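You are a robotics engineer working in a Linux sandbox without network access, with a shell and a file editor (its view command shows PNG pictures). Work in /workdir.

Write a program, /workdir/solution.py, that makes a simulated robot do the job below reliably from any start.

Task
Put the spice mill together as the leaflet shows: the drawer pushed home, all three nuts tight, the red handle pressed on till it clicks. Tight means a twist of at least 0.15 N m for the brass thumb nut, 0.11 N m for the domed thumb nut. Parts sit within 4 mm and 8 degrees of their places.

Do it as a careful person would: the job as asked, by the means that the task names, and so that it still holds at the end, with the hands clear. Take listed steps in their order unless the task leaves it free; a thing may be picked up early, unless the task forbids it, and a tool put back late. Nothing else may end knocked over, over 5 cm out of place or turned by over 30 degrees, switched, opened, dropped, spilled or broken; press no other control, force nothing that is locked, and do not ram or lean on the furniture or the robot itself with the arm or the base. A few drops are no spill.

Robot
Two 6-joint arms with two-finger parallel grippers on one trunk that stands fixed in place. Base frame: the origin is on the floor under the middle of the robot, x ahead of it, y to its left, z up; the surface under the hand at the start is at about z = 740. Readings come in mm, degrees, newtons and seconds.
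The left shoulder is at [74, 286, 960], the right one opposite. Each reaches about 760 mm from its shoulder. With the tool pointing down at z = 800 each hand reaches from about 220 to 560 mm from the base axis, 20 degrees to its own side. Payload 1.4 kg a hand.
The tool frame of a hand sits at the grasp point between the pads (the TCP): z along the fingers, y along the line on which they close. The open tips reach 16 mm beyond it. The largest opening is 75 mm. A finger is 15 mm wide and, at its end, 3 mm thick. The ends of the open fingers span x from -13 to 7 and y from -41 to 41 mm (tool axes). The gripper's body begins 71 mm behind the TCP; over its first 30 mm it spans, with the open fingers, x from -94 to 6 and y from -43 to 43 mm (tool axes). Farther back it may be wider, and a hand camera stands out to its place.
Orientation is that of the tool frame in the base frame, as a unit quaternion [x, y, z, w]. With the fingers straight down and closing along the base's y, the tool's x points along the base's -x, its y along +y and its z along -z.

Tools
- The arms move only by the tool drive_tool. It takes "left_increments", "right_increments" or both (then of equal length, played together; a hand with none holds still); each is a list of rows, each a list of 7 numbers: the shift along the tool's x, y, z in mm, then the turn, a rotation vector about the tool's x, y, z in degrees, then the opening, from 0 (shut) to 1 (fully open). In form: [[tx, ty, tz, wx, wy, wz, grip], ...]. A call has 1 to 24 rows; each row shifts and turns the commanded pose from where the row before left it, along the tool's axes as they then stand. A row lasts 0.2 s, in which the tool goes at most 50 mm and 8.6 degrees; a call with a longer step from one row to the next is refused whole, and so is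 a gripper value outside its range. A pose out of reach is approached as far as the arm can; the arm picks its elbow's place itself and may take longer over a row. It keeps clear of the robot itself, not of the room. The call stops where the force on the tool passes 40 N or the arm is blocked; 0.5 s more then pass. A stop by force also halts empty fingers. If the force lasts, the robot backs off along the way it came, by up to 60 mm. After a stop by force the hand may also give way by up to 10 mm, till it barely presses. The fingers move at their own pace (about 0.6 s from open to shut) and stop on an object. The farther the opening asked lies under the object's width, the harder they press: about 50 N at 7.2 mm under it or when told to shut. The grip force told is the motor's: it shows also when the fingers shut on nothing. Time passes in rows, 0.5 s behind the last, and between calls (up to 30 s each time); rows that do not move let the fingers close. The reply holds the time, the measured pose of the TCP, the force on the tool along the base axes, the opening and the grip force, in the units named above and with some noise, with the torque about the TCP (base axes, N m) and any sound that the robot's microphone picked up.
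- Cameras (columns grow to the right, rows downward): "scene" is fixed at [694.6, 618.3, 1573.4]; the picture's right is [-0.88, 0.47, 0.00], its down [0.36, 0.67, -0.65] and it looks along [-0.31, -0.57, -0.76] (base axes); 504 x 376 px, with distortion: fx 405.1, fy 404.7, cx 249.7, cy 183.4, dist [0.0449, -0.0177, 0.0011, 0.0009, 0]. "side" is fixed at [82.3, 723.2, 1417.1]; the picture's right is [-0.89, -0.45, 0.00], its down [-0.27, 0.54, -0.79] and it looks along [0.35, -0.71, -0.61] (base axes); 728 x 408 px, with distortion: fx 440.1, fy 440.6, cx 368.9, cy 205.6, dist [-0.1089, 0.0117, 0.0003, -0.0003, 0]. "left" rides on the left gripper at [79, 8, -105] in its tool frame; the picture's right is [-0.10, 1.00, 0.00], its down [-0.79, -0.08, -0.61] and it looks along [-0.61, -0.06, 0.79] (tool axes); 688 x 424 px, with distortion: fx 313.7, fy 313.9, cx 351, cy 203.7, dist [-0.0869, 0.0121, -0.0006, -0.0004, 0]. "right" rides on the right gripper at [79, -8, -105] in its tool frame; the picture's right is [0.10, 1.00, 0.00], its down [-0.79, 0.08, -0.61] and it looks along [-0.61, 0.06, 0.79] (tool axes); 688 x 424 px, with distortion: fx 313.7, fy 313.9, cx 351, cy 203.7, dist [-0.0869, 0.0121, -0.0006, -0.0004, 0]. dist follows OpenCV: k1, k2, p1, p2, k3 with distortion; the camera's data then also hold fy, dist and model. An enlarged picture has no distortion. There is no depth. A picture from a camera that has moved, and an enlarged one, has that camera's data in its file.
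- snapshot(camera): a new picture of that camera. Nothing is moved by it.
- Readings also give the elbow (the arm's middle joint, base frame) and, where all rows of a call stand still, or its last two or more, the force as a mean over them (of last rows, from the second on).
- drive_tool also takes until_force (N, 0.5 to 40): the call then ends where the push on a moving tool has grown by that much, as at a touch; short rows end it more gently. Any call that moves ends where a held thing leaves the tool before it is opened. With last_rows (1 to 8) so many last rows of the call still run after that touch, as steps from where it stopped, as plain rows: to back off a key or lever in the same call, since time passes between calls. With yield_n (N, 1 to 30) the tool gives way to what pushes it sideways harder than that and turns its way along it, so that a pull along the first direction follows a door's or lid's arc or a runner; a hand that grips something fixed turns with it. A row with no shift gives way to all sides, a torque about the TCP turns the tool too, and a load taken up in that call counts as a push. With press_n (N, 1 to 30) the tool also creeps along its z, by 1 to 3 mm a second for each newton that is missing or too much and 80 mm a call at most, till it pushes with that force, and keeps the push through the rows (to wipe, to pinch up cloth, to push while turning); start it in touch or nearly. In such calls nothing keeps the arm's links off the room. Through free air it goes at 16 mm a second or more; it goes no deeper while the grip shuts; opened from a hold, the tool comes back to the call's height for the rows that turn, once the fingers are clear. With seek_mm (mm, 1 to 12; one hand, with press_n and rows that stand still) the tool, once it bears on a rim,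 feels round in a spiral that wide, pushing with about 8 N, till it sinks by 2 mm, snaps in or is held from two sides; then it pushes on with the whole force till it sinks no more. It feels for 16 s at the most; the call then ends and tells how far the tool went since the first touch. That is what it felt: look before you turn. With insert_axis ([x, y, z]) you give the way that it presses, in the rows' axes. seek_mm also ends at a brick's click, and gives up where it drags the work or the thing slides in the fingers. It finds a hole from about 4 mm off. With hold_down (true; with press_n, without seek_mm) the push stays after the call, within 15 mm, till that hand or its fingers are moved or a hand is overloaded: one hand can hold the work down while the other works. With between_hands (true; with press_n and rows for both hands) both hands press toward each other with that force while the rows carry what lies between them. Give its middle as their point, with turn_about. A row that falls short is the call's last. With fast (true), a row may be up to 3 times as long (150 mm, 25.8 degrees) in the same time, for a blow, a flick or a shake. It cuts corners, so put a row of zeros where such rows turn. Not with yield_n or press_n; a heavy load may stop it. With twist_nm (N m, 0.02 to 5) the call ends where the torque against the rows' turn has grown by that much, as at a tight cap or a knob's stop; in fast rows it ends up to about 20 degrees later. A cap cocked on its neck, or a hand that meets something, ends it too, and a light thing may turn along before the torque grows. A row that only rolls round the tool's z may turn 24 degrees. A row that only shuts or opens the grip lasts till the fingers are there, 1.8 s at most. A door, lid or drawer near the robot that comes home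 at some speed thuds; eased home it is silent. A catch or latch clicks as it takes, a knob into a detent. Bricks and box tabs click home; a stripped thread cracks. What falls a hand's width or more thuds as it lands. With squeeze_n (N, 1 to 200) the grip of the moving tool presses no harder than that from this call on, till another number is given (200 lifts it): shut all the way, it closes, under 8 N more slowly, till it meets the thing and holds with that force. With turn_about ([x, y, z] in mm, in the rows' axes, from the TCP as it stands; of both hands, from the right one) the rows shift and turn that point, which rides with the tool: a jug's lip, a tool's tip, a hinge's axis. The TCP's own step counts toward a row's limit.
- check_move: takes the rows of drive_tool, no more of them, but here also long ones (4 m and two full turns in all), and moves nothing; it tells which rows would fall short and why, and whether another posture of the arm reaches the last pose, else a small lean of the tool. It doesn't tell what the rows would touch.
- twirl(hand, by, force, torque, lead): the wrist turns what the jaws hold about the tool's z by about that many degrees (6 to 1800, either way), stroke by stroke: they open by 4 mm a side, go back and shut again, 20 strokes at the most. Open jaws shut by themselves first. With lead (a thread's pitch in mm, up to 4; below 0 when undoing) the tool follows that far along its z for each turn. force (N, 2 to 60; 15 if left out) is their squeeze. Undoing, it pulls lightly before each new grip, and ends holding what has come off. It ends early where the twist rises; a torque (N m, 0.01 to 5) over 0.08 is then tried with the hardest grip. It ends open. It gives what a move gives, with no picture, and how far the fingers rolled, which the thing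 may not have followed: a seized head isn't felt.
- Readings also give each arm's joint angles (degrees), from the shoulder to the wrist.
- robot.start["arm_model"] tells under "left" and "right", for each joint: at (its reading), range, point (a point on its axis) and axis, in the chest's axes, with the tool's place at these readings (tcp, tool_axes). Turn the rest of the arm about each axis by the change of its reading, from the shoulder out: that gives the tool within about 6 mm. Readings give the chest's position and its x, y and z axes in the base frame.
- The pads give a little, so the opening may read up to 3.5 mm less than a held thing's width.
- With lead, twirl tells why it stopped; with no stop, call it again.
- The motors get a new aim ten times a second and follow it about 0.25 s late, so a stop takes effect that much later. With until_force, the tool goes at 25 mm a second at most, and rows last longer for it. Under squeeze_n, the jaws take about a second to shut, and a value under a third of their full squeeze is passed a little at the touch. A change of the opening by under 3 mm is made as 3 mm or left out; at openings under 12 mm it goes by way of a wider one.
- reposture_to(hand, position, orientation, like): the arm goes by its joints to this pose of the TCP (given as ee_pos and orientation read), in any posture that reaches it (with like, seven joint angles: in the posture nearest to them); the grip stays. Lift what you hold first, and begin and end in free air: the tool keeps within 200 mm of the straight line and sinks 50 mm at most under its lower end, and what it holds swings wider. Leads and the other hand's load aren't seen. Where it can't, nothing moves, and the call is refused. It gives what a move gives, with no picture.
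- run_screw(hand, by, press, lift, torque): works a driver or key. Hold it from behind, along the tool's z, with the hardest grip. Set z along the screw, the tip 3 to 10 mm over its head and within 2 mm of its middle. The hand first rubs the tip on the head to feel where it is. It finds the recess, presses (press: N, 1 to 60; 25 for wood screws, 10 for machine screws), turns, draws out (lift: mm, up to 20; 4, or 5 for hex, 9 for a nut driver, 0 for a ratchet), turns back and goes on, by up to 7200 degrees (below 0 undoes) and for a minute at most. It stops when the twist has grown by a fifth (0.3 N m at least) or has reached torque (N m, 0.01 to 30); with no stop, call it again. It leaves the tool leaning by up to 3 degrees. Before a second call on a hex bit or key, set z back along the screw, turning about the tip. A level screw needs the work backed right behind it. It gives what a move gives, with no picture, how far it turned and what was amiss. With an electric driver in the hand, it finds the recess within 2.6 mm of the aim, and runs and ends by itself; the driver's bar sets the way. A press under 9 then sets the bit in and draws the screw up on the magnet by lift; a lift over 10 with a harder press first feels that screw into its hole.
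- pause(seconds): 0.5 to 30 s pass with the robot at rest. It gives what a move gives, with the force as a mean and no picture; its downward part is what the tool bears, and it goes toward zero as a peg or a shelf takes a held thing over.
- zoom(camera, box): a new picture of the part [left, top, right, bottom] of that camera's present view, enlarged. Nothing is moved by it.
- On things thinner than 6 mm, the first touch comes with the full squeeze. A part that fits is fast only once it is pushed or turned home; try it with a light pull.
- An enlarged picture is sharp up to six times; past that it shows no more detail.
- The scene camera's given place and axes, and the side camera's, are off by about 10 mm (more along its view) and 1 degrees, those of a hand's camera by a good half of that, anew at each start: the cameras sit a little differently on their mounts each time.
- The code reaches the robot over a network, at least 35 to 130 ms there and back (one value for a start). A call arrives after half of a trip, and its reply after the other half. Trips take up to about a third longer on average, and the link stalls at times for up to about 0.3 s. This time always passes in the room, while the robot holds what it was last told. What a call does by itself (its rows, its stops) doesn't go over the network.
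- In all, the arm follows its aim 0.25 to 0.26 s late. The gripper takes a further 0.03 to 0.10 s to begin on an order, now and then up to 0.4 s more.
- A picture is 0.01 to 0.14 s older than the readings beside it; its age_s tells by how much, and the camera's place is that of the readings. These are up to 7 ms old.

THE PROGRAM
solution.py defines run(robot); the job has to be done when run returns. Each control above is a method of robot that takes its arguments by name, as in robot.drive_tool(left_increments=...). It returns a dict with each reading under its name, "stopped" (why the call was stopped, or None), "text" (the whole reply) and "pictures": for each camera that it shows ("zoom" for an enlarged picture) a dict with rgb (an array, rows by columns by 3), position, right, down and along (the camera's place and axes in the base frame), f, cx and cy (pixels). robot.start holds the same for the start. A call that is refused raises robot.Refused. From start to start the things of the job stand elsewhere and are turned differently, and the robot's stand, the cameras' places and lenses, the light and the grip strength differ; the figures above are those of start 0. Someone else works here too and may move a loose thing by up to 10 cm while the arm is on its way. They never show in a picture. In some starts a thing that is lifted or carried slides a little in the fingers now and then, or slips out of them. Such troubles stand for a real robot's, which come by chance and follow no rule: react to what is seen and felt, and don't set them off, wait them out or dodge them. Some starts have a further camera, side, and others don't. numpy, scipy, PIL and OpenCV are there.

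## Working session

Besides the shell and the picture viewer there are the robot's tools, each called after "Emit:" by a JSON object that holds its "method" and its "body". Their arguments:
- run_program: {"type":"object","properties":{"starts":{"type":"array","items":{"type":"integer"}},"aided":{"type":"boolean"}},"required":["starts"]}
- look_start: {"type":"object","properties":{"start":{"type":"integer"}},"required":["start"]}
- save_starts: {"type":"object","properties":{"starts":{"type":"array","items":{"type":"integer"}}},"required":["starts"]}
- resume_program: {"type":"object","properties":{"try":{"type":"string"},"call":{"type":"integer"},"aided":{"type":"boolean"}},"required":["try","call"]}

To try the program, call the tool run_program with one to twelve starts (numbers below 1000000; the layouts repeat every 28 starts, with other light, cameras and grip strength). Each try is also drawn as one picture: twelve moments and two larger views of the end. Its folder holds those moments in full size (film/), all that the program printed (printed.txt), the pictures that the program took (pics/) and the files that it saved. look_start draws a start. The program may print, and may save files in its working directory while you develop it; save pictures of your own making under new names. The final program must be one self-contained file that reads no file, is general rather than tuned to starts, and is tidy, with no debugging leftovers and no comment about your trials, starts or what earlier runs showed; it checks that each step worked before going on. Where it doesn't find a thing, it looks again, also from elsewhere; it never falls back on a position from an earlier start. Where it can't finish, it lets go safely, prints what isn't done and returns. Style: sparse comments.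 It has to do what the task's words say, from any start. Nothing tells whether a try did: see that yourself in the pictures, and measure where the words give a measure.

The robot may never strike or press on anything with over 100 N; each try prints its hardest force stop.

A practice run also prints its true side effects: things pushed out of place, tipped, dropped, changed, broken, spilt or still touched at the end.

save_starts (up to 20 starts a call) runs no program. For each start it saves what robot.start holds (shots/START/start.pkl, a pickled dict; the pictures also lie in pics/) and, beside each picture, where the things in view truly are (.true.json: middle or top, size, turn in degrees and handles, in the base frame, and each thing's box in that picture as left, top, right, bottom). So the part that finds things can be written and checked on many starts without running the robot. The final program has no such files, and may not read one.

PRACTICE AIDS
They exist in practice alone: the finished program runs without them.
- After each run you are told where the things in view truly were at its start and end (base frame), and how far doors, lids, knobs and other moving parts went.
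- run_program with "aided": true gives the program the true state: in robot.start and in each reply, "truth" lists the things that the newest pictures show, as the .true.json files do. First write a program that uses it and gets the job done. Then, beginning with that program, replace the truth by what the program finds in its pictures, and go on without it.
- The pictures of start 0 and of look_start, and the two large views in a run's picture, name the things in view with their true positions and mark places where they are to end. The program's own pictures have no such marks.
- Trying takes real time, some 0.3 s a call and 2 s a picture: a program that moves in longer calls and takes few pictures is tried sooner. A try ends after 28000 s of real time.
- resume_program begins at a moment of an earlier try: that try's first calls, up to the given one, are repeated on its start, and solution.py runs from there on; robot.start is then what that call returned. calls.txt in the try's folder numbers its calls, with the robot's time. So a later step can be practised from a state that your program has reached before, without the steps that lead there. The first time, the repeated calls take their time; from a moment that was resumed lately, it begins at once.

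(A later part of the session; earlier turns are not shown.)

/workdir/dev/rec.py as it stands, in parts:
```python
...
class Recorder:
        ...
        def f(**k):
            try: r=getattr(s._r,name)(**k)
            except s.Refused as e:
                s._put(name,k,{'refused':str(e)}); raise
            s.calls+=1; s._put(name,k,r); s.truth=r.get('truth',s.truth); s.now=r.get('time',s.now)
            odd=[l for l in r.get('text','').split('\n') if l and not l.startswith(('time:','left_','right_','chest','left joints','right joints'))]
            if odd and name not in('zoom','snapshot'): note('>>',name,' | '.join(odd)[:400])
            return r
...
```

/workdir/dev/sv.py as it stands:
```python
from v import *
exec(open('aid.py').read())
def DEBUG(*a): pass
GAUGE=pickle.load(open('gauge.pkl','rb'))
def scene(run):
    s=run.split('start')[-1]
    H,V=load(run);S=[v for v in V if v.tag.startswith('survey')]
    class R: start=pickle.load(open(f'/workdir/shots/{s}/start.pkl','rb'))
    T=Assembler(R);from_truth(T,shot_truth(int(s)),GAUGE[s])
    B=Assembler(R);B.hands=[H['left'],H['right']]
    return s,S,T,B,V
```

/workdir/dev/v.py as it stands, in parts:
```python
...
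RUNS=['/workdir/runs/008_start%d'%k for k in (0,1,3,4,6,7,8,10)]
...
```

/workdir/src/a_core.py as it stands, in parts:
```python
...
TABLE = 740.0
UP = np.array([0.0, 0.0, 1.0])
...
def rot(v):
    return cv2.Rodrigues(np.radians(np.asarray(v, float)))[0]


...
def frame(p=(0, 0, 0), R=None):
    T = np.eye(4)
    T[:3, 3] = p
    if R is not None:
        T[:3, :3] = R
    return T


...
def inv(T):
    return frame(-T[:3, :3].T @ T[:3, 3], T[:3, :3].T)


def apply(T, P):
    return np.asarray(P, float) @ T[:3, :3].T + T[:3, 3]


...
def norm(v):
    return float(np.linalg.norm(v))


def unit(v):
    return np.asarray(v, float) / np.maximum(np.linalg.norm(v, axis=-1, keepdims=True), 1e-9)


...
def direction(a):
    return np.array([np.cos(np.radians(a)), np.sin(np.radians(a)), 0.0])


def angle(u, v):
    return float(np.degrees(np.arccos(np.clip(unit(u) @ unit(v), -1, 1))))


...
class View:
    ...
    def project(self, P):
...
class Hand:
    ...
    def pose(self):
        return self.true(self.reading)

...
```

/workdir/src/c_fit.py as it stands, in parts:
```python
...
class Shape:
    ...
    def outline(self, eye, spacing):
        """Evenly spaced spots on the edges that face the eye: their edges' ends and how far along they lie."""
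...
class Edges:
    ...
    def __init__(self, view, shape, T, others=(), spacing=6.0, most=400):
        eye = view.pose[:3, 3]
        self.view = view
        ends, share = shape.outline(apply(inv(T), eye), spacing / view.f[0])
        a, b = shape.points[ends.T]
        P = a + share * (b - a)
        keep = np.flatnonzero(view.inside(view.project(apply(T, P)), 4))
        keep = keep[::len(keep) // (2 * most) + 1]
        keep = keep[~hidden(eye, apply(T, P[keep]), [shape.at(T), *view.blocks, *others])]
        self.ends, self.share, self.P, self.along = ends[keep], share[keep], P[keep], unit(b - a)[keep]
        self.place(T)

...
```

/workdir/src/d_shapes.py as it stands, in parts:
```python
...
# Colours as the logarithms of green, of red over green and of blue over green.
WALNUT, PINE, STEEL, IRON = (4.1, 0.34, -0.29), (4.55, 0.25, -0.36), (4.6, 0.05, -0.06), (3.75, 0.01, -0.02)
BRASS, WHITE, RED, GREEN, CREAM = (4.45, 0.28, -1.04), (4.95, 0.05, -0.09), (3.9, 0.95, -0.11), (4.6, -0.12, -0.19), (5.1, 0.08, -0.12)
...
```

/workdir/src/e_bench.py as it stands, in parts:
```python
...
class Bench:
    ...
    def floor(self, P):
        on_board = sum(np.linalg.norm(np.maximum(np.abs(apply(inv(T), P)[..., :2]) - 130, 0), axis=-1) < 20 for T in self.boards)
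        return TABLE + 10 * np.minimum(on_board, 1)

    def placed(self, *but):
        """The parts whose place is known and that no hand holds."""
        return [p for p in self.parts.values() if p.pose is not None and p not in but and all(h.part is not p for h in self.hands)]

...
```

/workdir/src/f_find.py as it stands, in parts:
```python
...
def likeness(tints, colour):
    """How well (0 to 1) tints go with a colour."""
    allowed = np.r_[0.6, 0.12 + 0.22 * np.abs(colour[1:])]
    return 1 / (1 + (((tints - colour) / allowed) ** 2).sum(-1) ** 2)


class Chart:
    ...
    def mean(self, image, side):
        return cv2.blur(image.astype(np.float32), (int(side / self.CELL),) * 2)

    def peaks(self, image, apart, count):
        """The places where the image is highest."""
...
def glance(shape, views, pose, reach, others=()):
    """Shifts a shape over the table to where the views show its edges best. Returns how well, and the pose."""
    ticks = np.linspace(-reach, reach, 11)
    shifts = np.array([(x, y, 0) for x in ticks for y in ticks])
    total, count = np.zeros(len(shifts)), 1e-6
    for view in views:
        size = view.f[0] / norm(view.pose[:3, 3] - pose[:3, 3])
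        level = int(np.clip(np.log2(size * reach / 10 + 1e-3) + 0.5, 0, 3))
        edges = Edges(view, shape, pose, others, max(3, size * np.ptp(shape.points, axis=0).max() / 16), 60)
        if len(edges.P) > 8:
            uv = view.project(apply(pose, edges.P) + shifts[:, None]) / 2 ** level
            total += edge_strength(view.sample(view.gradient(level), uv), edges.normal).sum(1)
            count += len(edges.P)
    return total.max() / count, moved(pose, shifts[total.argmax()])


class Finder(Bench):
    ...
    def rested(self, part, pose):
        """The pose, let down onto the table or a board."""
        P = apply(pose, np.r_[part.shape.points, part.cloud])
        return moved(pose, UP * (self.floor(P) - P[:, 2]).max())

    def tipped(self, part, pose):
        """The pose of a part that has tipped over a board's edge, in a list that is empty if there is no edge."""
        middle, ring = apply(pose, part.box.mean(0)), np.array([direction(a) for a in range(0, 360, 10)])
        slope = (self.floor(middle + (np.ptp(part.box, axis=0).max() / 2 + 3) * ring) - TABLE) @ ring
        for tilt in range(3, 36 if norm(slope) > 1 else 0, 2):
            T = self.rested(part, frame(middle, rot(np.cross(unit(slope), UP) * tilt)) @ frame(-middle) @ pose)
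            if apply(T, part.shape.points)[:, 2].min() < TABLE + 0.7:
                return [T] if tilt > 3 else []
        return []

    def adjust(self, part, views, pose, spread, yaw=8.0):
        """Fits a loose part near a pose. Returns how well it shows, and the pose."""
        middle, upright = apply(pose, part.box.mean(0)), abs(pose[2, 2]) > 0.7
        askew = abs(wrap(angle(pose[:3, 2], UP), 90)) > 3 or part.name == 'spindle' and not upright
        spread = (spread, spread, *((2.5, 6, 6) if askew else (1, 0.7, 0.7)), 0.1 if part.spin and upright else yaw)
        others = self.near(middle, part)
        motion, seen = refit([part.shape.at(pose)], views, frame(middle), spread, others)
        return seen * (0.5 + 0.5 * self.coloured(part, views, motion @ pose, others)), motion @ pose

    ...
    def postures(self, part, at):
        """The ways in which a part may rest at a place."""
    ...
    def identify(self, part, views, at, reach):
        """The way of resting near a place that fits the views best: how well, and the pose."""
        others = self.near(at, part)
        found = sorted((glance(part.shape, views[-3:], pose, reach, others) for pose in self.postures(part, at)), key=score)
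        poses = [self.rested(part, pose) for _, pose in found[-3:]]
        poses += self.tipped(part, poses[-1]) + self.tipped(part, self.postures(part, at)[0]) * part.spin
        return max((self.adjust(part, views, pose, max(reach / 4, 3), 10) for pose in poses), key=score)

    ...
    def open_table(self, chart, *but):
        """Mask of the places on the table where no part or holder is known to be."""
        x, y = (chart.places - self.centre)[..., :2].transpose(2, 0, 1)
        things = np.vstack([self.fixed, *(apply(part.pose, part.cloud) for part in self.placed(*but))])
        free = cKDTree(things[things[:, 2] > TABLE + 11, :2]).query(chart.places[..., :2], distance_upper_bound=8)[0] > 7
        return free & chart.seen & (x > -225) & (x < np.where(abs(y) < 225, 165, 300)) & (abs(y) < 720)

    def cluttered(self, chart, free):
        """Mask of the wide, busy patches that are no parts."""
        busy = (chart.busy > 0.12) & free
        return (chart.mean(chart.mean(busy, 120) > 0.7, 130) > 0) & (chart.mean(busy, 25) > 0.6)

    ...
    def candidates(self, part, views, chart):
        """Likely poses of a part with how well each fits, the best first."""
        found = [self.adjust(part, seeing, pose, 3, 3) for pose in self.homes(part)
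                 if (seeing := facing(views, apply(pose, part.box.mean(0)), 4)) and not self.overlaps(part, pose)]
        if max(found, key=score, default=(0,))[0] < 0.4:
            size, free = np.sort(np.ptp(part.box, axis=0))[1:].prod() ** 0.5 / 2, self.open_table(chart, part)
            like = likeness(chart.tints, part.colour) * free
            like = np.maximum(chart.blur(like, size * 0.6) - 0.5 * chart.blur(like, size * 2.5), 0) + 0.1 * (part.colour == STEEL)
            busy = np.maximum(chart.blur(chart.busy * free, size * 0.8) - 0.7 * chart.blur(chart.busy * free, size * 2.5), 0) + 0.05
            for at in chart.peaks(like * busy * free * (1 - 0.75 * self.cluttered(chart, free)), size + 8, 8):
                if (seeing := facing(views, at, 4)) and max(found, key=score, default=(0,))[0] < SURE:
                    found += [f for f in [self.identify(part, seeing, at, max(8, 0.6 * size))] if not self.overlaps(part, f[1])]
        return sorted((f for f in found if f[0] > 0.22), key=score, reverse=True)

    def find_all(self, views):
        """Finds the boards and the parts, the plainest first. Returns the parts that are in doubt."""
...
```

View /tmp/a.png

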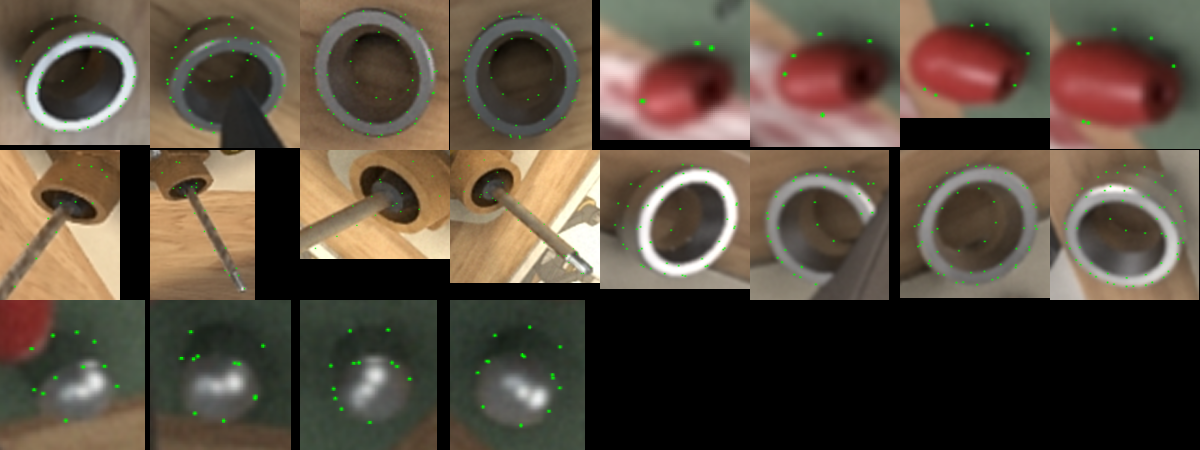

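```bash
cd /workdir; python3 - <<'E'
s=open('src/f_find.py').read()
s=s.replace("""    allowed = np.r_[0.6, 0.12 + 0.22 * np.abs(colour[1:])]
""","""    allowed = np.r_[0.6, 0.12 + 0.22 * np.abs(colour[1:])] * (1.4 if colour == STEEL else 1)
""")
s=s.replace("""        found = sorted((glance(part.shape, views[-3:], pose, reach, others) for pose in self.postures(part, at)), key=score)
        poses = [self.rested(part, pose) for _, pose in found[-3:]]
        poses += self.tipped(part, poses[-1]) + self.tipped(part, self.postures(part, at)[0]) * part.spin
""","""        found = [glance(part.shape, views[-3:], pose, reach, others) for pose in self.postures(part, at)]
        poses = [self.rested(part, pose) for _, pose in found[:part.spin] + sorted(found[part.spin:], key=score)[-2:]]
        poses += [T for pose in (poses[0], poses[-1]) for T in self.tipped(part, pose)]
""")
s=s.replace("""            for at in chart.peaks(like * busy * free * (1 - 0.75 * self.cluttered(chart, free)), size + 8, 8):""","""            x, y = (chart.places - self.centre)[..., :2].transpose(2, 0, 1)
            unlikely = self.cluttered(chart, free) | (x < -195) | (abs(y) > 620)
            for at in chart.peaks(like * busy * free * np.where(unlikely, 0.2, 1), size + 8, 8):""")
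open('src/f_find.py','w').write(s)
s=open('src/d_shapes.py').read()
s=s.replace("(4.6, 0.05, -0.06)","(4.5, 0.08, -0.1)")
open('src/d_shapes.py','w').write(s)
s=open('src/c_fit.py').read()
s=s.replace("""        ends, share = shape.outline(apply(inv(T), eye), spacing / view.f[0])""","""        span = np.ptp(shape.points, axis=0).max() / norm(eye - apply(T, shape.points.mean(0)))
        ends, share = shape.outline(apply(inv(T), eye), min(spacing / view.f[0], span / 9))""")
open('src/c_fit.py','w').write(s)
s=open('src/f_find.py').read()
s=s.replace("max(3, size * np.ptp(shape.points, axis=0).max() / 16), 60)","size * np.ptp(shape.points, axis=0).max() / 14, 60)")
open('src/f_find.py','w').write(s)
E
cd dev;export OMP_NUM_THREADS=1; (python3 z3.py 0 1 2 3 > /tmp/o1 2>&1 & python3 z3.py 4 5 6 7 > /tmp/o2 2>&1; wait); cat /tmp/o1 /tmp/o2 | sed 's/\[(array.*\]//'
```

```text
== 0  22 22
  body 0.67/0.00   spindle 0.58/0.00   crank 0.72/0.00   first wa 0.63/0.00   hopper 0.65/0.00   drawer 0.70/0.00   wheel 0.81/0.00   first br 0.69/0.00   handle 0.85/0.00   spacer 0.78/0.52   !!ring bur 0.69/0.28 (1,17)  !!domed nu 0.58/0.42 (1,88)
== 1  12 12
  body 0.68/0.00   spindle 0.54/0.00   crank 0.77/0.00   first wa 0.74/0.00   hopper 0.67/0.00   drawer 0.72/0.00   wheel 0.82/0.00   first br 0.72/0.00   handle 0.84/0.00   spacer 0.81/0.00   ring bur 0.73/0.00   domed nu 0.65/0.46 
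== 3  19 19
  body 0.74/0.00   spindle 0.61/0.00   crank 0.71/0.00   first wa 0.75/0.00   hopper 0.70/0.00   drawer 0.64/0.00   wheel 0.80/0.00   first br 0.83/0.00   handle 0.78/0.00   spacer 0.80/0.00   !!ring bur 0.68/0.00 (1,17)  domed nu 0.45/0.41 
== 4  18 18
  body 0.70/0.00   spindle 0.63/0.00   crank 0.64/0.00   first wa 0.75/0.00   hopper 0.73/0.00   drawer 0.71/0.00   wheel 0.55/0.35 (4,0)  first br 0.84/0.00   handle 0.83/0.00   spacer 0.76/0.00   ring bur 0.72/0.00   !!domed nu 0.40/0.43 (556,90)
== 6  18 18
  body 0.74/0.00   spindle 0.61/0.00   crank 0.72/0.00   first wa 0.60/0.00   hopper 0.65/0.26   drawer 0.69/0.00   wheel 0.81/0.00   first br 0.86/0.00   handle 0.80/0.00 (3,90)  spacer 0.83/0.00   ring bur 0.70/0.00   domed nu 0.54/0.43 
== 7  17 17
  body 0.65/0.00   spindle 0.55/0.00 (2,0)  crank 0.74/0.00   first wa 0.77/0.00   hopper 0.70/0.00   drawer 0.61/0.00   wheel 0.82/0.00   first br 0.81/0.00   !!second b 0.57/0.28 (4,90)  handle 0.75/0.00   spacer 0.76/0.00   ring bur 0.69/0.00   !!domed nu 0.48/0.40 (5,90)
== 8  21 21
  body 0.67/0.00   spindle 0.54/0.00   crank 0.72/0.00   first wa 0.72/0.00   hopper 0.55/0.00   drawer 0.64/0.00   wheel 0.85/0.00   first br 0.79/0.00   handle 0.72/0.00   spacer 0.76/0.00   ring bur 0.71/0.00   !!domed nu 0.40/0.45 (359,90)
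== 10  12 12
  body 0.67/0.00   spindle 0.65/0.00   crank 0.62/0.00   first wa 0.63/0.00   hopper 0.68/0.00   drawer 0.64/0.00   wheel 0.81/0.00   first br 0.74/0.00   handle 0.77/0.00 (3,101)  !!spacer 0.66/0.00 (1,90)  ring bur 0.64/0.00   !!domed nu 0.36/0.35 (4,90)
```

```bash
cd /workdir; python3 - <<'E'
s=open('src/f_find.py').read()
a=s.index("        middle, ring = apply(pose, part.box.mean(0)), np.array");b=s.index('    def adjust(')
s=s[:a]+'''        middle, size = apply(pose, part.box.mean(0)), np.ptp(part.box, axis=0).max()
        ring = np.array([direction(a) for a in range(0, 360, 10)])
        slope = (self.floor(middle + (size / 2 + 5) * ring) - TABLE) @ ring
        for tilt in np.arange(590 / size, 36 if norm(slope) > 1 else 0, 2):
            T = self.rested(part, frame(middle, rot(np.cross(unit(slope), UP) * tilt)) @ frame(-middle) @ pose)
            if apply(T, part.shape.points)[:, 2].min() < TABLE + 1:
                return [T]
        return []

'''+s[b:]
open('src/f_find.py','w').write(s)
E
cd dev; cat > z6.py <<'E'
from sv import *
import v;v.note=lambda *a:None;v.FOUND=[]
N={'washer':'first washer','ring burr':'ring burr','burr spindle':'spindle','brass thumb nut':'first brass nut','red crank handle':'handle','brass setting wheel':'wheel','domed thumb nut':'domed nut','white spacer':'spacer','mill drawer':'drawer','iron hopper':'hopper','iron crank':'crank'}
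for k in map(int,sys.argv[1:]):
    s,S,T,B,V=scene(RUNS[k]);B.find_all(S);print('==',s)
    for tag,n in N.items():
        W=[w for w in V if w.tag.startswith('close '+tag)];p=B.parts[n];out=[]
        for w in W:
            q=min((x for x in T.placed() if x.name.split()[-1]==n.split()[-1] and x.colour==p.colour),key=lambda x:norm(w.project(x.middle)-w.size/2),default=None)
            if q is None: continue
            p=min((x for x in B.placed() if x.name.split()[-1]==n.split()[-1] and x.colour==q.colour),key=lambda x:norm(x.middle-q.middle))
            t=time.time();sc,pose=B.identify(p,[w],q.middle,10);t=time.time()-t
            if n in('spindle','crank','first washer'): sc,pose=B.adjust(p,[w],q.pose,5)
            wrong=max(B.identify(p,[w],q.middle+(p.radius+16)*direction(a),10)[0] for a in (0,120)) if n=='domed nut' else 0
            out.append('%.2f(%.0f,%.0f)'%(sc,norm(apply(pose,p.box.mean(0))-q.middle),angle(pose[:3,2],UP))+('/%.2f'%wrong if wrong else ''))
        print('  ',n[-6:],*out,end=';')
    print()
E
export OMP_NUM_THREADS=1; (python3 z6.py 0 1 2 3 > /tmp/o1 2>&1 & python3 z6.py 4 5 6 7 > /tmp/o2 2>&1; wait); cat /tmp/o1 /tmp/o2
```

```text
== 0
   washer 0.62(1,0) 0.67(2,0) 0.65(1,0);   g burr 0.63(1,17) 0.75(1,16) 0.74(0,16);   pindle 0.56(1,1) 0.69(2,0) 0.80(1,0);   ss nut 0.68(1,0) 0.78(1,0) 0.61(1,0);   handle 0.79(1,90) 0.83(1,90) 0.75(0,90);   wheel 0.69(0,0) 0.68(1,0) 0.81(1,0);   ed nut 0.37(9,90)/0.17 0.59(2,90)/0.23 0.48(1,90)/0.23;   spacer 0.74(0,0) 0.80(1,0) 0.63(1,0);   drawer 0.60(0,0) 0.65(1,0) 0.65(1,0);   hopper 0.72(2,0) 0.73(1,0) 0.69(2,0);   crank 0.71(2,0) 0.71(1,0) 0.74(1,0);
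== 1
   washer 0.60(0,0) 0.69(1,0) 0.65(1,0);   g burr 0.76(1,0) 0.73(1,0) 0.68(1,0);   pindle 0.66(2,0) 0.69(2,0);   ss nut 0.74(2,0) 0.71(1,0) 0.70(1,0);   handle 0.84(2,90) 0.83(2,90) 0.85(2,90);   wheel 0.84(1,0) 0.72(1,0) 0.81(1,0);   ed nut 0.51(1,0)/0.16 0.58(1,0)/0.08 0.57(0,0)/0.17;   spacer 0.70(2,0) 0.77(2,0) 0.79(2,0);   drawer 0.69(2,0) 0.77(1,0) 0.62(1,0);   hopper 0.75(2,0) 0.73(2,0) 0.72(2,0);   crank 0.70(3,0) 0.71(1,0) 0.81(1,0);
== 3
   washer 0.71(1,0) 0.74(1,0) 0.63(0,0);   g burr 0.76(2,18) 0.09(7,77) 0.09(12,90);   pindle 0.81(2,0) 0.75(2,0) 0.78(2,0);   ss nut 0.77(1,0) 0.69(1,0) 0.53(1,0);   handle 0.76(1,90) 0.78(1,90) 0.74(2,90);   wheel 0.69(1,0) 0.67(2,0) 0.72(2,0);   ed nut 0.46(3,0)/0.19 0.49(2,0)/0.18 0.55(1,0)/0.28;   spacer 0.65(1,0) 0.68(1,0) 0.68(1,0);   drawer 0.62(1,1) 0.67(2,1) 0.65(1,0);   hopper 0.82(3,0) 0.76(2,0) 0.81(3,0);   crank 0.72(1,0) 0.70(1,0) 0.73(1,0);
== 4
   washer 0.67(1,0) 0.57(1,0) 0.68(1,0);   g burr 0.75(0,0) 0.85(1,0) 0.62(0,0);   pindle 0.64(0,0) 0.75(1,0) 0.73(1,0);   ss nut 0.72(0,0) 0.75(1,0) 0.00(10,90);   handle 0.48(2,90) 0.83(1,90) 0.47(2,90);   wheel 0.73(2,18) 0.69(2,19) 0.60(3,19);   ed nut 0.27(1,0)/0.12 0.37(1,0)/0.15 0.41(1,0)/0.14;   spacer 0.62(1,0) 0.75(1,0) 0.72(0,0);   drawer 0.66(1,0) 0.71(1,1) 0.65(0,0);   hopper 0.73(1,0) 0.80(2,0) 0.78(2,0);   crank 0.59(2,0) 0.55(1,1) 0.66(1,0);
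== 6
   washer 0.58(1,0) 0.54(1,0) 0.53(1,0);   g burr 0.77(1,0) 0.68(1,0) 0.72(1,0);   pindle 0.74(1,0) 0.74(1,0) 0.71(1,0);   ss nut 0.78(1,0) 0.80(1,0) 0.71(1,0);   handle 0.79(1,90) 0.80(1,90) 0.76(2,90);   wheel 0.77(2,1) 0.75(2,0) 0.46(2,0);   ed nut 0.42(1,0)/0.10 0.53(1,0)/0.16 0.46(1,0)/0.07;   spacer 0.78(1,0) 0.77(1,0) 0.77(1,0);   drawer 0.71(2,0) 0.69(2,0) 0.66(3,0);   hopper 0.65(2,0) 0.67(1,0) 0.59(2,0);   crank 0.68(1,0) 0.72(2,0) 0.63(1,0);
== 7
   washer 0.69(1,0) 0.75(1,0) 0.71(1,0);   g burr 0.75(2,0) 0.75(1,0) 0.70(1,0);   pindle 0.71(3,0) 0.70(2,0);   ss nut 0.41(1,0);   handle 0.74(2,90) 0.47(3,90) 0.78(1,90);   wheel 0.71(0,0) 0.70(1,0) 0.78(1,0);   ed nut 0.29(1,0)/0.08 0.47(0,0)/0.18 0.45(1,0)/0.13;   spacer 0.74(1,0) 0.76(1,0) 0.73(1,0);   drawer 0.68(2,0) 0.66(0,0) 0.57(2,1);   hopper 0.72(4,0) 0.76(2,0);   crank 0.68(2,0) 0.70(0,0) 0.75(1,0);
== 8
   washer 0.72(1,0) 0.74(1,0) 0.70(1,0);   g burr 0.79(1,0) 0.73(1,0) 0.82(1,0);   pindle 0.59(2,0) 0.61(1,0) 0.60(3,0);   ss nut 0.65(1,0) 0.01(10,0) 0.00(13,90);   handle 0.77(2,85) 0.72(2,90) 0.69(1,88);   wheel 0.63(1,0) 0.65(1,0) 0.52(2,1);   ed nut 0.30(1,0)/0.07 0.38(1,0)/0.08 0.47(1,0)/0.10;   spacer 0.67(0,0) 0.67(1,0) 0.63(1,0);   drawer 0.65(1,0) 0.70(1,0) 0.63(1,0);   hopper 0.66(2,0) 0.65(1,0) 0.63(1,0);   crank 0.74(1,0) 0.67(1,0) 0.74(1,0);
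== 10
   washer 0.54(2,0) 0.54(1,0) 0.45(1,0);   g burr 0.66(1,0) 0.62(1,0) 0.64(1,0);   pindle 0.74(2,0) 0.65(1,0);   ss nut 0.74(2,0) 0.66(2,0) 0.71(1,0);   handle 0.64(1,90) 0.46(1,90) 0.71(3,90);   wheel 0.72(0,0) 0.71(1,0) 0.77(2,0);   ed nut 0.41(2,89)/0.30 0.28(1,0)/0.06 0.38(3,0)/0.22;   spacer 0.69(3,0);   drawer 0.71(2,0) 0.63(2,0) 0.59(2,0);   hopper 0.78(2,0) 0.72(2,0) 0.77(2,0);   crank 0.65(1,0) 0.50(2,0) 0.68(1,0);
```

```bash
cd /workdir; ls; wc -l src/*.py dev/*.py; cat mk.sh show.sh
```

```text
__pycache__
dev
dm.py
mk.sh
mont.py
pics
runs
shots
show.sh
solution.py
src
start0
tt.py
   391 src/a_core.py
   108 src/b_calib.py
   173 src/c_fit.py
   146 src/d_shapes.py
   210 src/e_bench.py
   212 src/f_find.py
    42 src/f_sight.py
   137 src/g_handle.py
   275 src/h_job.py
     8 dev/acc.py
     9 dev/acc2.py
    22 dev/aid.py
    45 dev/ba.py
    40 dev/base.py
    38 dev/dbg.py
    38 dev/dry.py
    23 dev/e1.py
    24 dev/e2.py
    27 dev/e3.py
    48 dev/e4.py
    44 dev/e5.py
    16 dev/e6.py
     8 dev/f1.py
    28 dev/fit1.py
    23 dev/fit2.py
    16 dev/fric.py
    23 dev/kin.py
    51 dev/m_big.py
    19 dev/m_finger.py
    15 dev/m_round.py
    44 dev/meas.py
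    34 dev/off.py
    10 dev/p1.py
    11 dev/prep.py
    12 dev/r1.py
    29 dev/r2.py
    28 dev/rec.py
    18 dev/replay.py
    53 dev/sfm.py
    16 dev/stiff.py
    11 dev/sv.py
    14 dev/t1.py
    10 dev/t2.py
    14 dev/t3.py
    45 dev/t4.py
    13 dev/t5.py
    15 dev/t_.py
    38 dev/v.py
    21 dev/y1.py
     5 dev/y2.py
     8 dev/y3.py
     5 dev/y4.py
    14 dev/y5.py
    11 dev/y6.py
     6 dev/y7.py
    15 dev/z1.py
    19 dev/z2.py
    20 dev/z3.py
     9 dev/z4.py
    14 dev/z5.py
    17 dev/z6.py
  2838 total
#!/bin/sh
cd /workdir; cat src/*.py dev/rec.py dev/aid.py dev/dbg.py dev/$1.py > solution.py; python3 -m py_compile solution.py
#!/bin/sh
# show.sh run [pattern to leave out]
grep -v -E "${2:-NOTHING}" /workdir/runs/$1/out.txt | sed 's/trim.*//; s/stopped in row/STOP/; s/(\(right\|left\) hand).*measured one//' | cut -c1-190
```

```bash
cd /workdir; cat src/a_core.py
```

```text
"""Assembles the spice mill. Lengths are in mm, angles in degrees, poses are 4x4 matrices."""
import collections
import itertools

import cv2
import numpy as np
from scipy.spatial import cKDTree

TABLE = 740.0
UP = np.array([0.0, 0.0, 1.0])


class Trouble(Exception):
    """A step did not work out."""


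# ---------------------------------------------------------------- geometry

def rot(v):
    return cv2.Rodrigues(np.radians(np.asarray(v, float)))[0]


def rotvec(R):
    return np.degrees(cv2.Rodrigues(np.ascontiguousarray(R[:3, :3]))[0].ravel())


def frame(p=(0, 0, 0), R=None):
    T = np.eye(4)
    T[:3, 3] = p
    if R is not None:
        T[:3, :3] = R
    return T


def shift(x=0.0, y=0.0, z=0.0):
    return frame((x, y, z))


def turn(x=0.0, y=0.0, z=0.0):
    return frame(R=rot((x, y, z)))


def twist(x):
    return frame(x[:3], rot(x[3:]))


def inv(T):
    return frame(-T[:3, :3].T @ T[:3, 3], T[:3, :3].T)


def apply(T, P):
    return np.asarray(P, float) @ T[:3, :3].T + T[:3, 3]


def moved(T, d):
    return frame(T[:3, 3] + d, T[:3, :3])


def blend(A, B, t):
    return frame(A[:3, 3] + t * (B[:3, 3] - A[:3, 3]), A[:3, :3] @ rot(t * rotvec(A[:3, :3].T @ B[:3, :3])))


def norm(v):
    return float(np.linalg.norm(v))


def unit(v):
    return np.asarray(v, float) / np.maximum(np.linalg.norm(v, axis=-1, keepdims=True), 1e-9)


def wrap(a, period=360.0):
    return (a + period / 2) % period - period / 2


def heading(v):
    return float(np.degrees(np.arctan2(v[1], v[0])))


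def direction(a):
    return np.array([np.cos(np.radians(a)), np.sin(np.radians(a)), 0.0])


def angle(u, v):
    return float(np.degrees(np.arccos(np.clip(unit(u) @ unit(v), -1, 1))))


def standing(p, yaw=0.0):
    return frame(p, rot((0, 0, yaw)))


def level(pose, height):
    """The pose, set upright at a height."""
    return standing((*pose[:2, 3], height), heading(pose[:2, 0] + (pose[1, 1], -pose[0, 1])))


def pointing(p, yaw, lean=0.0):
    """Tool pose with the fingers down, leaning towards yaw; the camera is on the other side."""
    return frame(p, rot((0, 0, yaw)) @ rot((0, 180 - lean, 0)))


def quaternion_matrix(q):
    v, s = np.array(q[:3], float), norm(q[:3])
    return rot(unit(v) * np.degrees(2 * np.arctan2(s, q[3])))


class Kinematics:
    """Closed-form model of one arm. Angles: azimuth, shoulder, elbow, wrist pitch, wrist yaw, roll."""

    def __init__(self, model, chest):
        point, at = np.array(model['point']) + chest, model['at']
        self.sign = np.sign(model['axis'][0][2])
        self.base = np.array([*point[0, :2], point[1, 2]])
        self.out = norm(point[1, :2] - point[0, :2])
        self.upper, self.fore = norm(point[3] - point[1]), norm(point[4] - point[3])
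        self.bend = at[1] + at[3] - angle(point[4] - point[3], UP)
        link = direction(self.sign * at[0]) * np.sin(np.radians(sum(at[1:5]))) + UP * np.cos(np.radians(sum(at[1:5])))
        self.link = (point[5] - point[4]) @ link
        self.tcp = np.array(model['tool_axes']) @ (np.array(model['tcp']) + chest - point[4] - self.link * link)
        self.tcp[1] = 0.0
        ends = np.array(model['range'])[[0, 1, 3, 4, 5, 6]] - np.array([0, 0, 0, 0, 90, 0])[:, None]
        self.limits = np.sort(ends * np.array([self.sign, 1, 1, 1, self.sign, self.sign])[:, None], axis=1)

    def plane(self, a):
        """Elbow, wrist pitch axis and wrist centre as (outwards, up) from the base."""
        t = np.radians([a[1], a[1] + a[2] - self.bend, a[1] + a[2] + a[3]])
        steps = np.c_[np.sin(t), np.cos(t)] * np.array([[self.upper], [self.fore], [self.link]])
        return np.cumsum(steps, axis=0) + (self.out, 0)

    def forward(self, a):
        r, z = self.plane(a)[2]
        R = rot((0, 0, a[0])) @ rot((0, a[1] + a[2] + a[3], 0)) @ rot((a[4], 0, 0)) @ rot((0, 0, a[5]))
        return frame(self.base + r * direction(a[0]) + z * UP + R @ self.tcp, R)

    def inverse(self, T):
        w = T[:3, 3] - T[:3, :3] @ self.tcp - self.base
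        azimuth = heading(w)
        R = rot((0, 0, -azimuth)) @ T[:3, :3]
        pitch = np.arctan2(R[0, 2], R[2, 2]) % (2 * np.pi)
        r, z = norm(w[:2]) - self.out - self.link * np.sin(pitch), w[2] - self.link * np.cos(pitch)
        c = (r * r + z * z - self.upper ** 2 - self.fore ** 2) / (2 * self.upper * self.fore)
        if abs(c) > 1:
            return None
        elbow = np.arccos(c)
        shoulder = np.arctan2(r, z) - np.arctan2(self.fore * np.sin(elbow), self.upper + self.fore * c)
        shoulder, elbow, pitch, yaw, roll = np.degrees(
            [shoulder, elbow, pitch, -np.arcsin(np.clip(R[1, 2], -1, 1)), np.arctan2(R[1, 0], R[1, 1])])
        return np.array([azimuth, shoulder, elbow + self.bend, pitch - shoulder - elbow - self.bend, yaw, roll])

    def slack(self, a):
        """Degrees to the nearest joint limit or to a stretched elbow."""
        return min((a - self.limits[:, 0]).min(), (self.limits[:, 1] - a).min(), a[2] - self.bend - 18)

    def levers(self, a):
        """Levers by which the arm's weight bends its joints."""
        elbow, pitch, wrist = self.plane(a)[:, 0]
        pitch_sine, yaw_sine = np.sin(np.radians([a[1] + a[2] + a[3], a[4]]))
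        hand = wrist + 45 * pitch_sine
        sideways = yaw_sine * np.cos(np.radians(a[1] + a[2] + a[3]))
        return np.array([0, (elbow + pitch - 500) / 500, (hand - elbow - 250) / 250, (hand - pitch) / 100, sideways, 0])


# ---------------------------------------------------------------- pictures

def gradient_tensor(image):
    """Squared relative colour gradient: its two doubled-angle parts and its size."""
    scale = 1 / (4 * (image.mean(2, keepdims=True) + 40))
    gx, gy = cv2.Sobel(image, -1, 1, 0) * scale, cv2.Sobel(image, -1, 0, 1) * scale
    return np.dstack([(gx * gx - gy * gy).sum(2), 2 * (gx * gy).sum(2), (gx * gx + gy * gy).sum(2)])


class View:
    """A picture and the pose of the camera that took it."""

    def __init__(self, picture):
        self.rgb = picture['rgb']
        self.size = np.array(self.rgb.shape[1::-1])
        self.f = np.array([picture['f'], picture.get('fy', picture['f'])])
        self.centre = np.array([picture['cx'], picture['cy']])
        self.dist = np.array(picture.get('dist', np.zeros(5)), float)
        u, _, vt = np.linalg.svd(np.array([picture['right'], picture['down'], picture['along']]).T)
        self.pose = self.given = frame(picture['position'], u @ vt)
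        self.blocks, self.levels, self.gradients = [], {}, {}

    def level(self, k):
        """The smoothed picture, halved k times."""
        if k not in self.levels:
            self.levels[k] = cv2.pyrDown(self.level(k - 1)) if k else cv2.GaussianBlur(self.rgb.astype(np.float32), (0, 0), 0.7)
        return self.levels[k]

    def gradient(self, k):
        if k not in self.gradients:
            self.gradients[k] = gradient_tensor(self.level(k))
        return self.gradients[k]

    def project(self, P):
        d = apply(inv(self.pose), P)
        ahead = d[..., 2:] > 1
        p = d[..., :2] / np.where(ahead, d[..., 2:], 1)
        r2 = (p * p).sum(-1, keepdims=True)
        if self.dist.any():
            k1, k2, p1, p2 = self.dist[:4]
            p = p * (1 + k1 * r2 + k2 * r2 * r2 + 2 * (p @ (p2, p1))[..., None]) + r2 * (p2, p1)
        return np.where(ahead & (r2 < 2.5), p * self.f + self.centre, -1e4)

    def rays(self, uv):
        """Directions in the camera's own axes."""
        p = (np.asarray(uv, float).reshape(-1, 1, 2) - self.centre) / self.f
        p = cv2.undistortPointsIter(p, np.eye(3), self.dist, None, None, (3, 30, 1e-7))[:, 0]
        return np.c_[p, np.ones(len(p))]

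    def inside(self, uv, margin=0):
        return ((uv >= margin) & (uv <= self.size - 1 - margin)).all(-1)

    def clear(self, margin):
        """Mask of the pixels that lie at least so far from the gripper."""
        uv = np.mgrid[:self.size[1]:4, :self.size[0]:4][::-1].transpose(1, 2, 0) + 1.5
        covered = hidden(self.pose[:3, 3], apply(self.pose, 400 * self.rays(uv)), self.blocks).reshape(uv.shape[:2])
        return cv2.erode(cv2.resize(np.uint8(~covered), self.size), np.ones((2 * margin + 1,) * 2))

    def sample(self, image, uv):
        return cv2.remap(image, uv.astype(np.float32), None, cv2.INTER_LINEAR, borderMode=cv2.BORDER_REPLICATE)


# ---------------------------------------------------------------- one hand

SOFTNESS = np.array([0.72, 0.72, 0.72, 5.5, 5.5, 5.5])  # degrees for each N m
FRICTION = np.array([0.16, 0.27, 0.26, 0.22, 0.13, 0.15])  # degrees by which a moving joint trails


class Hand:
    """One arm with its gripper and camera. Poses going in and out are true ones, not readings."""

    def __init__(self, robot, name):
        self.robot, self.name, self.reply = robot, name, robot.start
        self.kin = Kinematics(robot.start['arm_model'][name], np.array(robot.start['chest position']))
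        self.offsets = np.zeros(6)
        self.sag = np.zeros(6)
        self.root = self.tip = np.eye(4)
        self.lens = View(robot.start['pictures'][name])
        self.camera = self.nominal = inv(self.reading) @ self.lens.given
        self.lead, self.trim, self.bears, self.lever = np.zeros(6), np.zeros(6), np.zeros(3), np.zeros(3)
        self.restart()
        self.grip = 1.0
        self.part = self.load = None

    @property
    def reading(self):
        return frame(self.reply[self.name + '_ee_pos'], quaternion_matrix(self.reply[self.name + '_orientation']))

    @property
    def pose(self):
        return self.true(self.reading)

    @property
    def width(self):
        return self.reply[self.name + '_grip_width']

    @property
    def force(self):
        return np.array(self.reply[self.name + '_contact_force'])

    def true(self, reading, play=0.0):
        a = self.kin.inverse(reading)
        return reading if a is None else self.pose_at(a + (0, 0, 0, 0, play, 0))

    def pose_at(self, a):
        return self.root @ self.kin.forward(a + self.offsets + self.sag * self.kin.levers(a)) @ self.tip

    def angles(self, T):
        """The joint readings at which the tool is truly at T, or None."""
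        a = self.kin.inverse(inv(self.root) @ T @ inv(self.tip))
        return None if a is None else a - self.offsets - self.sag * self.kin.levers(a - self.offsets)

    def slack(self, T):
        a = self.angles(T)
        return -99.0 if a is None else self.kin.slack(a)

    def reach(self, T):
        a = self.angles(T)
        if a is None:
            raise Trouble('a pose is out of the %s arm\'s reach' % self.name)
        return a

    def give(self, a):
        """How far the soft joints are bent by the force that the hand bears."""
        if not self.bears.any():
            return self.trim
        at = np.array([apply(self.kin.forward(a + e), self.lever) for e in (np.zeros(6), *np.eye(6) * 0.1)])
        return self.trim + SOFTNESS * (np.degrees((at[1:] - at[0]) * 10) @ self.bears) / 1000

    def call(self, control, **arguments):
        self.reply = getattr(self.robot, control)(**arguments)
        return self.reply

    def drive(self, path, lead=True, grips=None, **options):
        """Plays one row for each set of joint angles, allowing for friction and load. Returns why it stopped, if it did."""
        rows, most = [], 20 if options.get('fast') else 8.4
        for a, self.grip in zip(path, grips or [self.grip] * len(path)):
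            self.lead = np.clip(self.lead + 2 * (a - self.goal), -FRICTION, FRICTION) * lead
            self.goal, aim = a, self.kin.forward(a + self.lead - self.give(a))
            step = inv(self.aim) @ aim
            for k in range(int(max(norm(step[:3, 3]) / 48, norm(rotvec(step)) / most)) + 1, 0, -1):
                between = blend(self.aim, aim, 1 / k)
                step, self.aim = inv(self.aim) @ between, between
                rows.append([*map(float, step[:3, 3]), *map(float, rotvec(step)), float(self.grip)])
        for k in range(0, len(rows), 24):
            stopped = self.call('drive_tool', **{self.name + '_increments': rows[k:k + 24]}, **options)['stopped']
            if stopped:
                self.restart()
                return stopped
        return None

    def restart(self):
        """Takes up the command where the robot has left it."""
        self.aim = self.reading
        self.goal = self.kin.inverse(self.aim)

    def line(self, T, step=25.0, **options):
        """Moves straight to T and eases into it."""
        start = self.pose_at(self.goal)
        count = int(max(norm(T[:3, 3] - start[:3, 3]) / step, norm(rotvec(inv(start) @ T)) / 7)) + 1
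        shares = [*np.linspace(0, 1, count + 1)[1:-1], 1 - 0.3 / count, 1.0]
        return self.drive([self.reach(blend(start, T, t)) for t in shares], **options)

    def settle(self, T, tolerance=0.7, tries=3, swing=4.0):
        """Comes to rest at T. A dying sway shakes the joints out of their friction."""
        goal = self.reach(T)
        outwards = unit((T[:3, 3] - self.kin.base) * (1, 1, 0))
        sway = self.reach(moved(T, outwards * -1.1 + np.cross(UP, outwards) * 0.8 - UP * 0.3)) - goal
        for _ in range(tries):
            if norm(T[:3, 3] - self.pose[:3, 3]) < tolerance and norm(rotvec(inv(T) @ self.pose)) < 1:
                break
            self.drive([goal - sway * swing * k for k in (1, -0.82, 0.67, -0.55, 0.42, -0.32, 0.25, -0.15, 0.07, 0)], False)
            self.trim = np.clip(self.trim + 0.6 * (self.kin.inverse(self.reading) - goal), -1.5, 1.5)

    def bear(self, force=0.0, point=None):
        """From the next move on, allows for so much upward force at a point, which then rides with the tool."""
        self.bears = force * UP if np.isscalar(force) else force
        if point is not None:
            self.lever = apply(inv(self.pose), point)

    def fingers(self, width, **options):
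        self.grip = float(np.clip(width / 75, 0, 1))
        self.drive([self.goal] * 2, **options)
        return self.width

    def look(self, points=None, pad=6.0):
        """Takes a picture, enlarged round the given points if there are any."""
        if points is None:
            picture = self.robot.snapshot(camera=self.name)['pictures'][self.name]
        else:
            self.lens.pose = self.pose @ self.camera
            uv = self.lens.project(points)
            reach = pad * self.lens.f[0] / norm(np.mean(points, axis=0) - self.lens.pose[:3, 3])
            low, high = np.clip([uv.min(0) - reach, uv.max(0) + reach], 0, self.lens.size)
            half = self.lens.size / 2 * np.clip(((high - low) / self.lens.size).max(), 1 / 6, 0.98)
            middle = np.clip((low + high) / 2, half, self.lens.size - half)
            box = [int(round(v)) for v in (*(middle - half), *(middle + half))]
            picture = self.robot.zoom(camera=self.name, box=box)['pictures']['zoom']
        view = View(picture)
        view.hand, view.width, view.reading = self, self.width, view.given @ inv(self.nominal)
        return self.locate(view)

    def locate(self, view, pose=None):
        view.pose = self.true(view.reading) @ self.camera if pose is None else pose
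        view.tool = view.pose @ inv(self.camera)
        view.blocks = [gripper(view.width).at(view.tool)]
        return view

    def lifted(self, a, height):
        """Joint angles that raise the tool to a height, leaning it outwards only where it has to."""
        while self.pose_at(a)[2, 3] < height:
            b = self.angles(moved(self.pose_at(a), 12 * UP))
            a = b if b is not None and self.kin.slack(b) > min(2, self.kin.slack(a)) else a - (0, 1.5, 0, 0, 0, 0)
        return a

    def steps(self, path, size):
        """Joint angles along a path, so close that the tool goes no farther than size from one to the next."""
        found = []
        for a, b in zip(path, path[1:]):
            A, B = self.kin.forward(a), self.kin.forward(b)
            count = int(np.ceil(max(norm(B[:3, 3] - A[:3, 3]), 4.7 * np.abs(b - a).max(), 5 * norm(rotvec(inv(A) @ B))) / size))
            found += [a + (b - a) * (k + 1) / count for k in range(count)]
        return found

    def swing(self, path):
        """Moves through a list of joint angles."""
        way = [self.goal]
        way += self.steps(way + path, 38) or path[-1:]
        way.insert(-1, 0.3 * way[-2] + 0.7 * way[-1])
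        return self.drive(way[1:])
```

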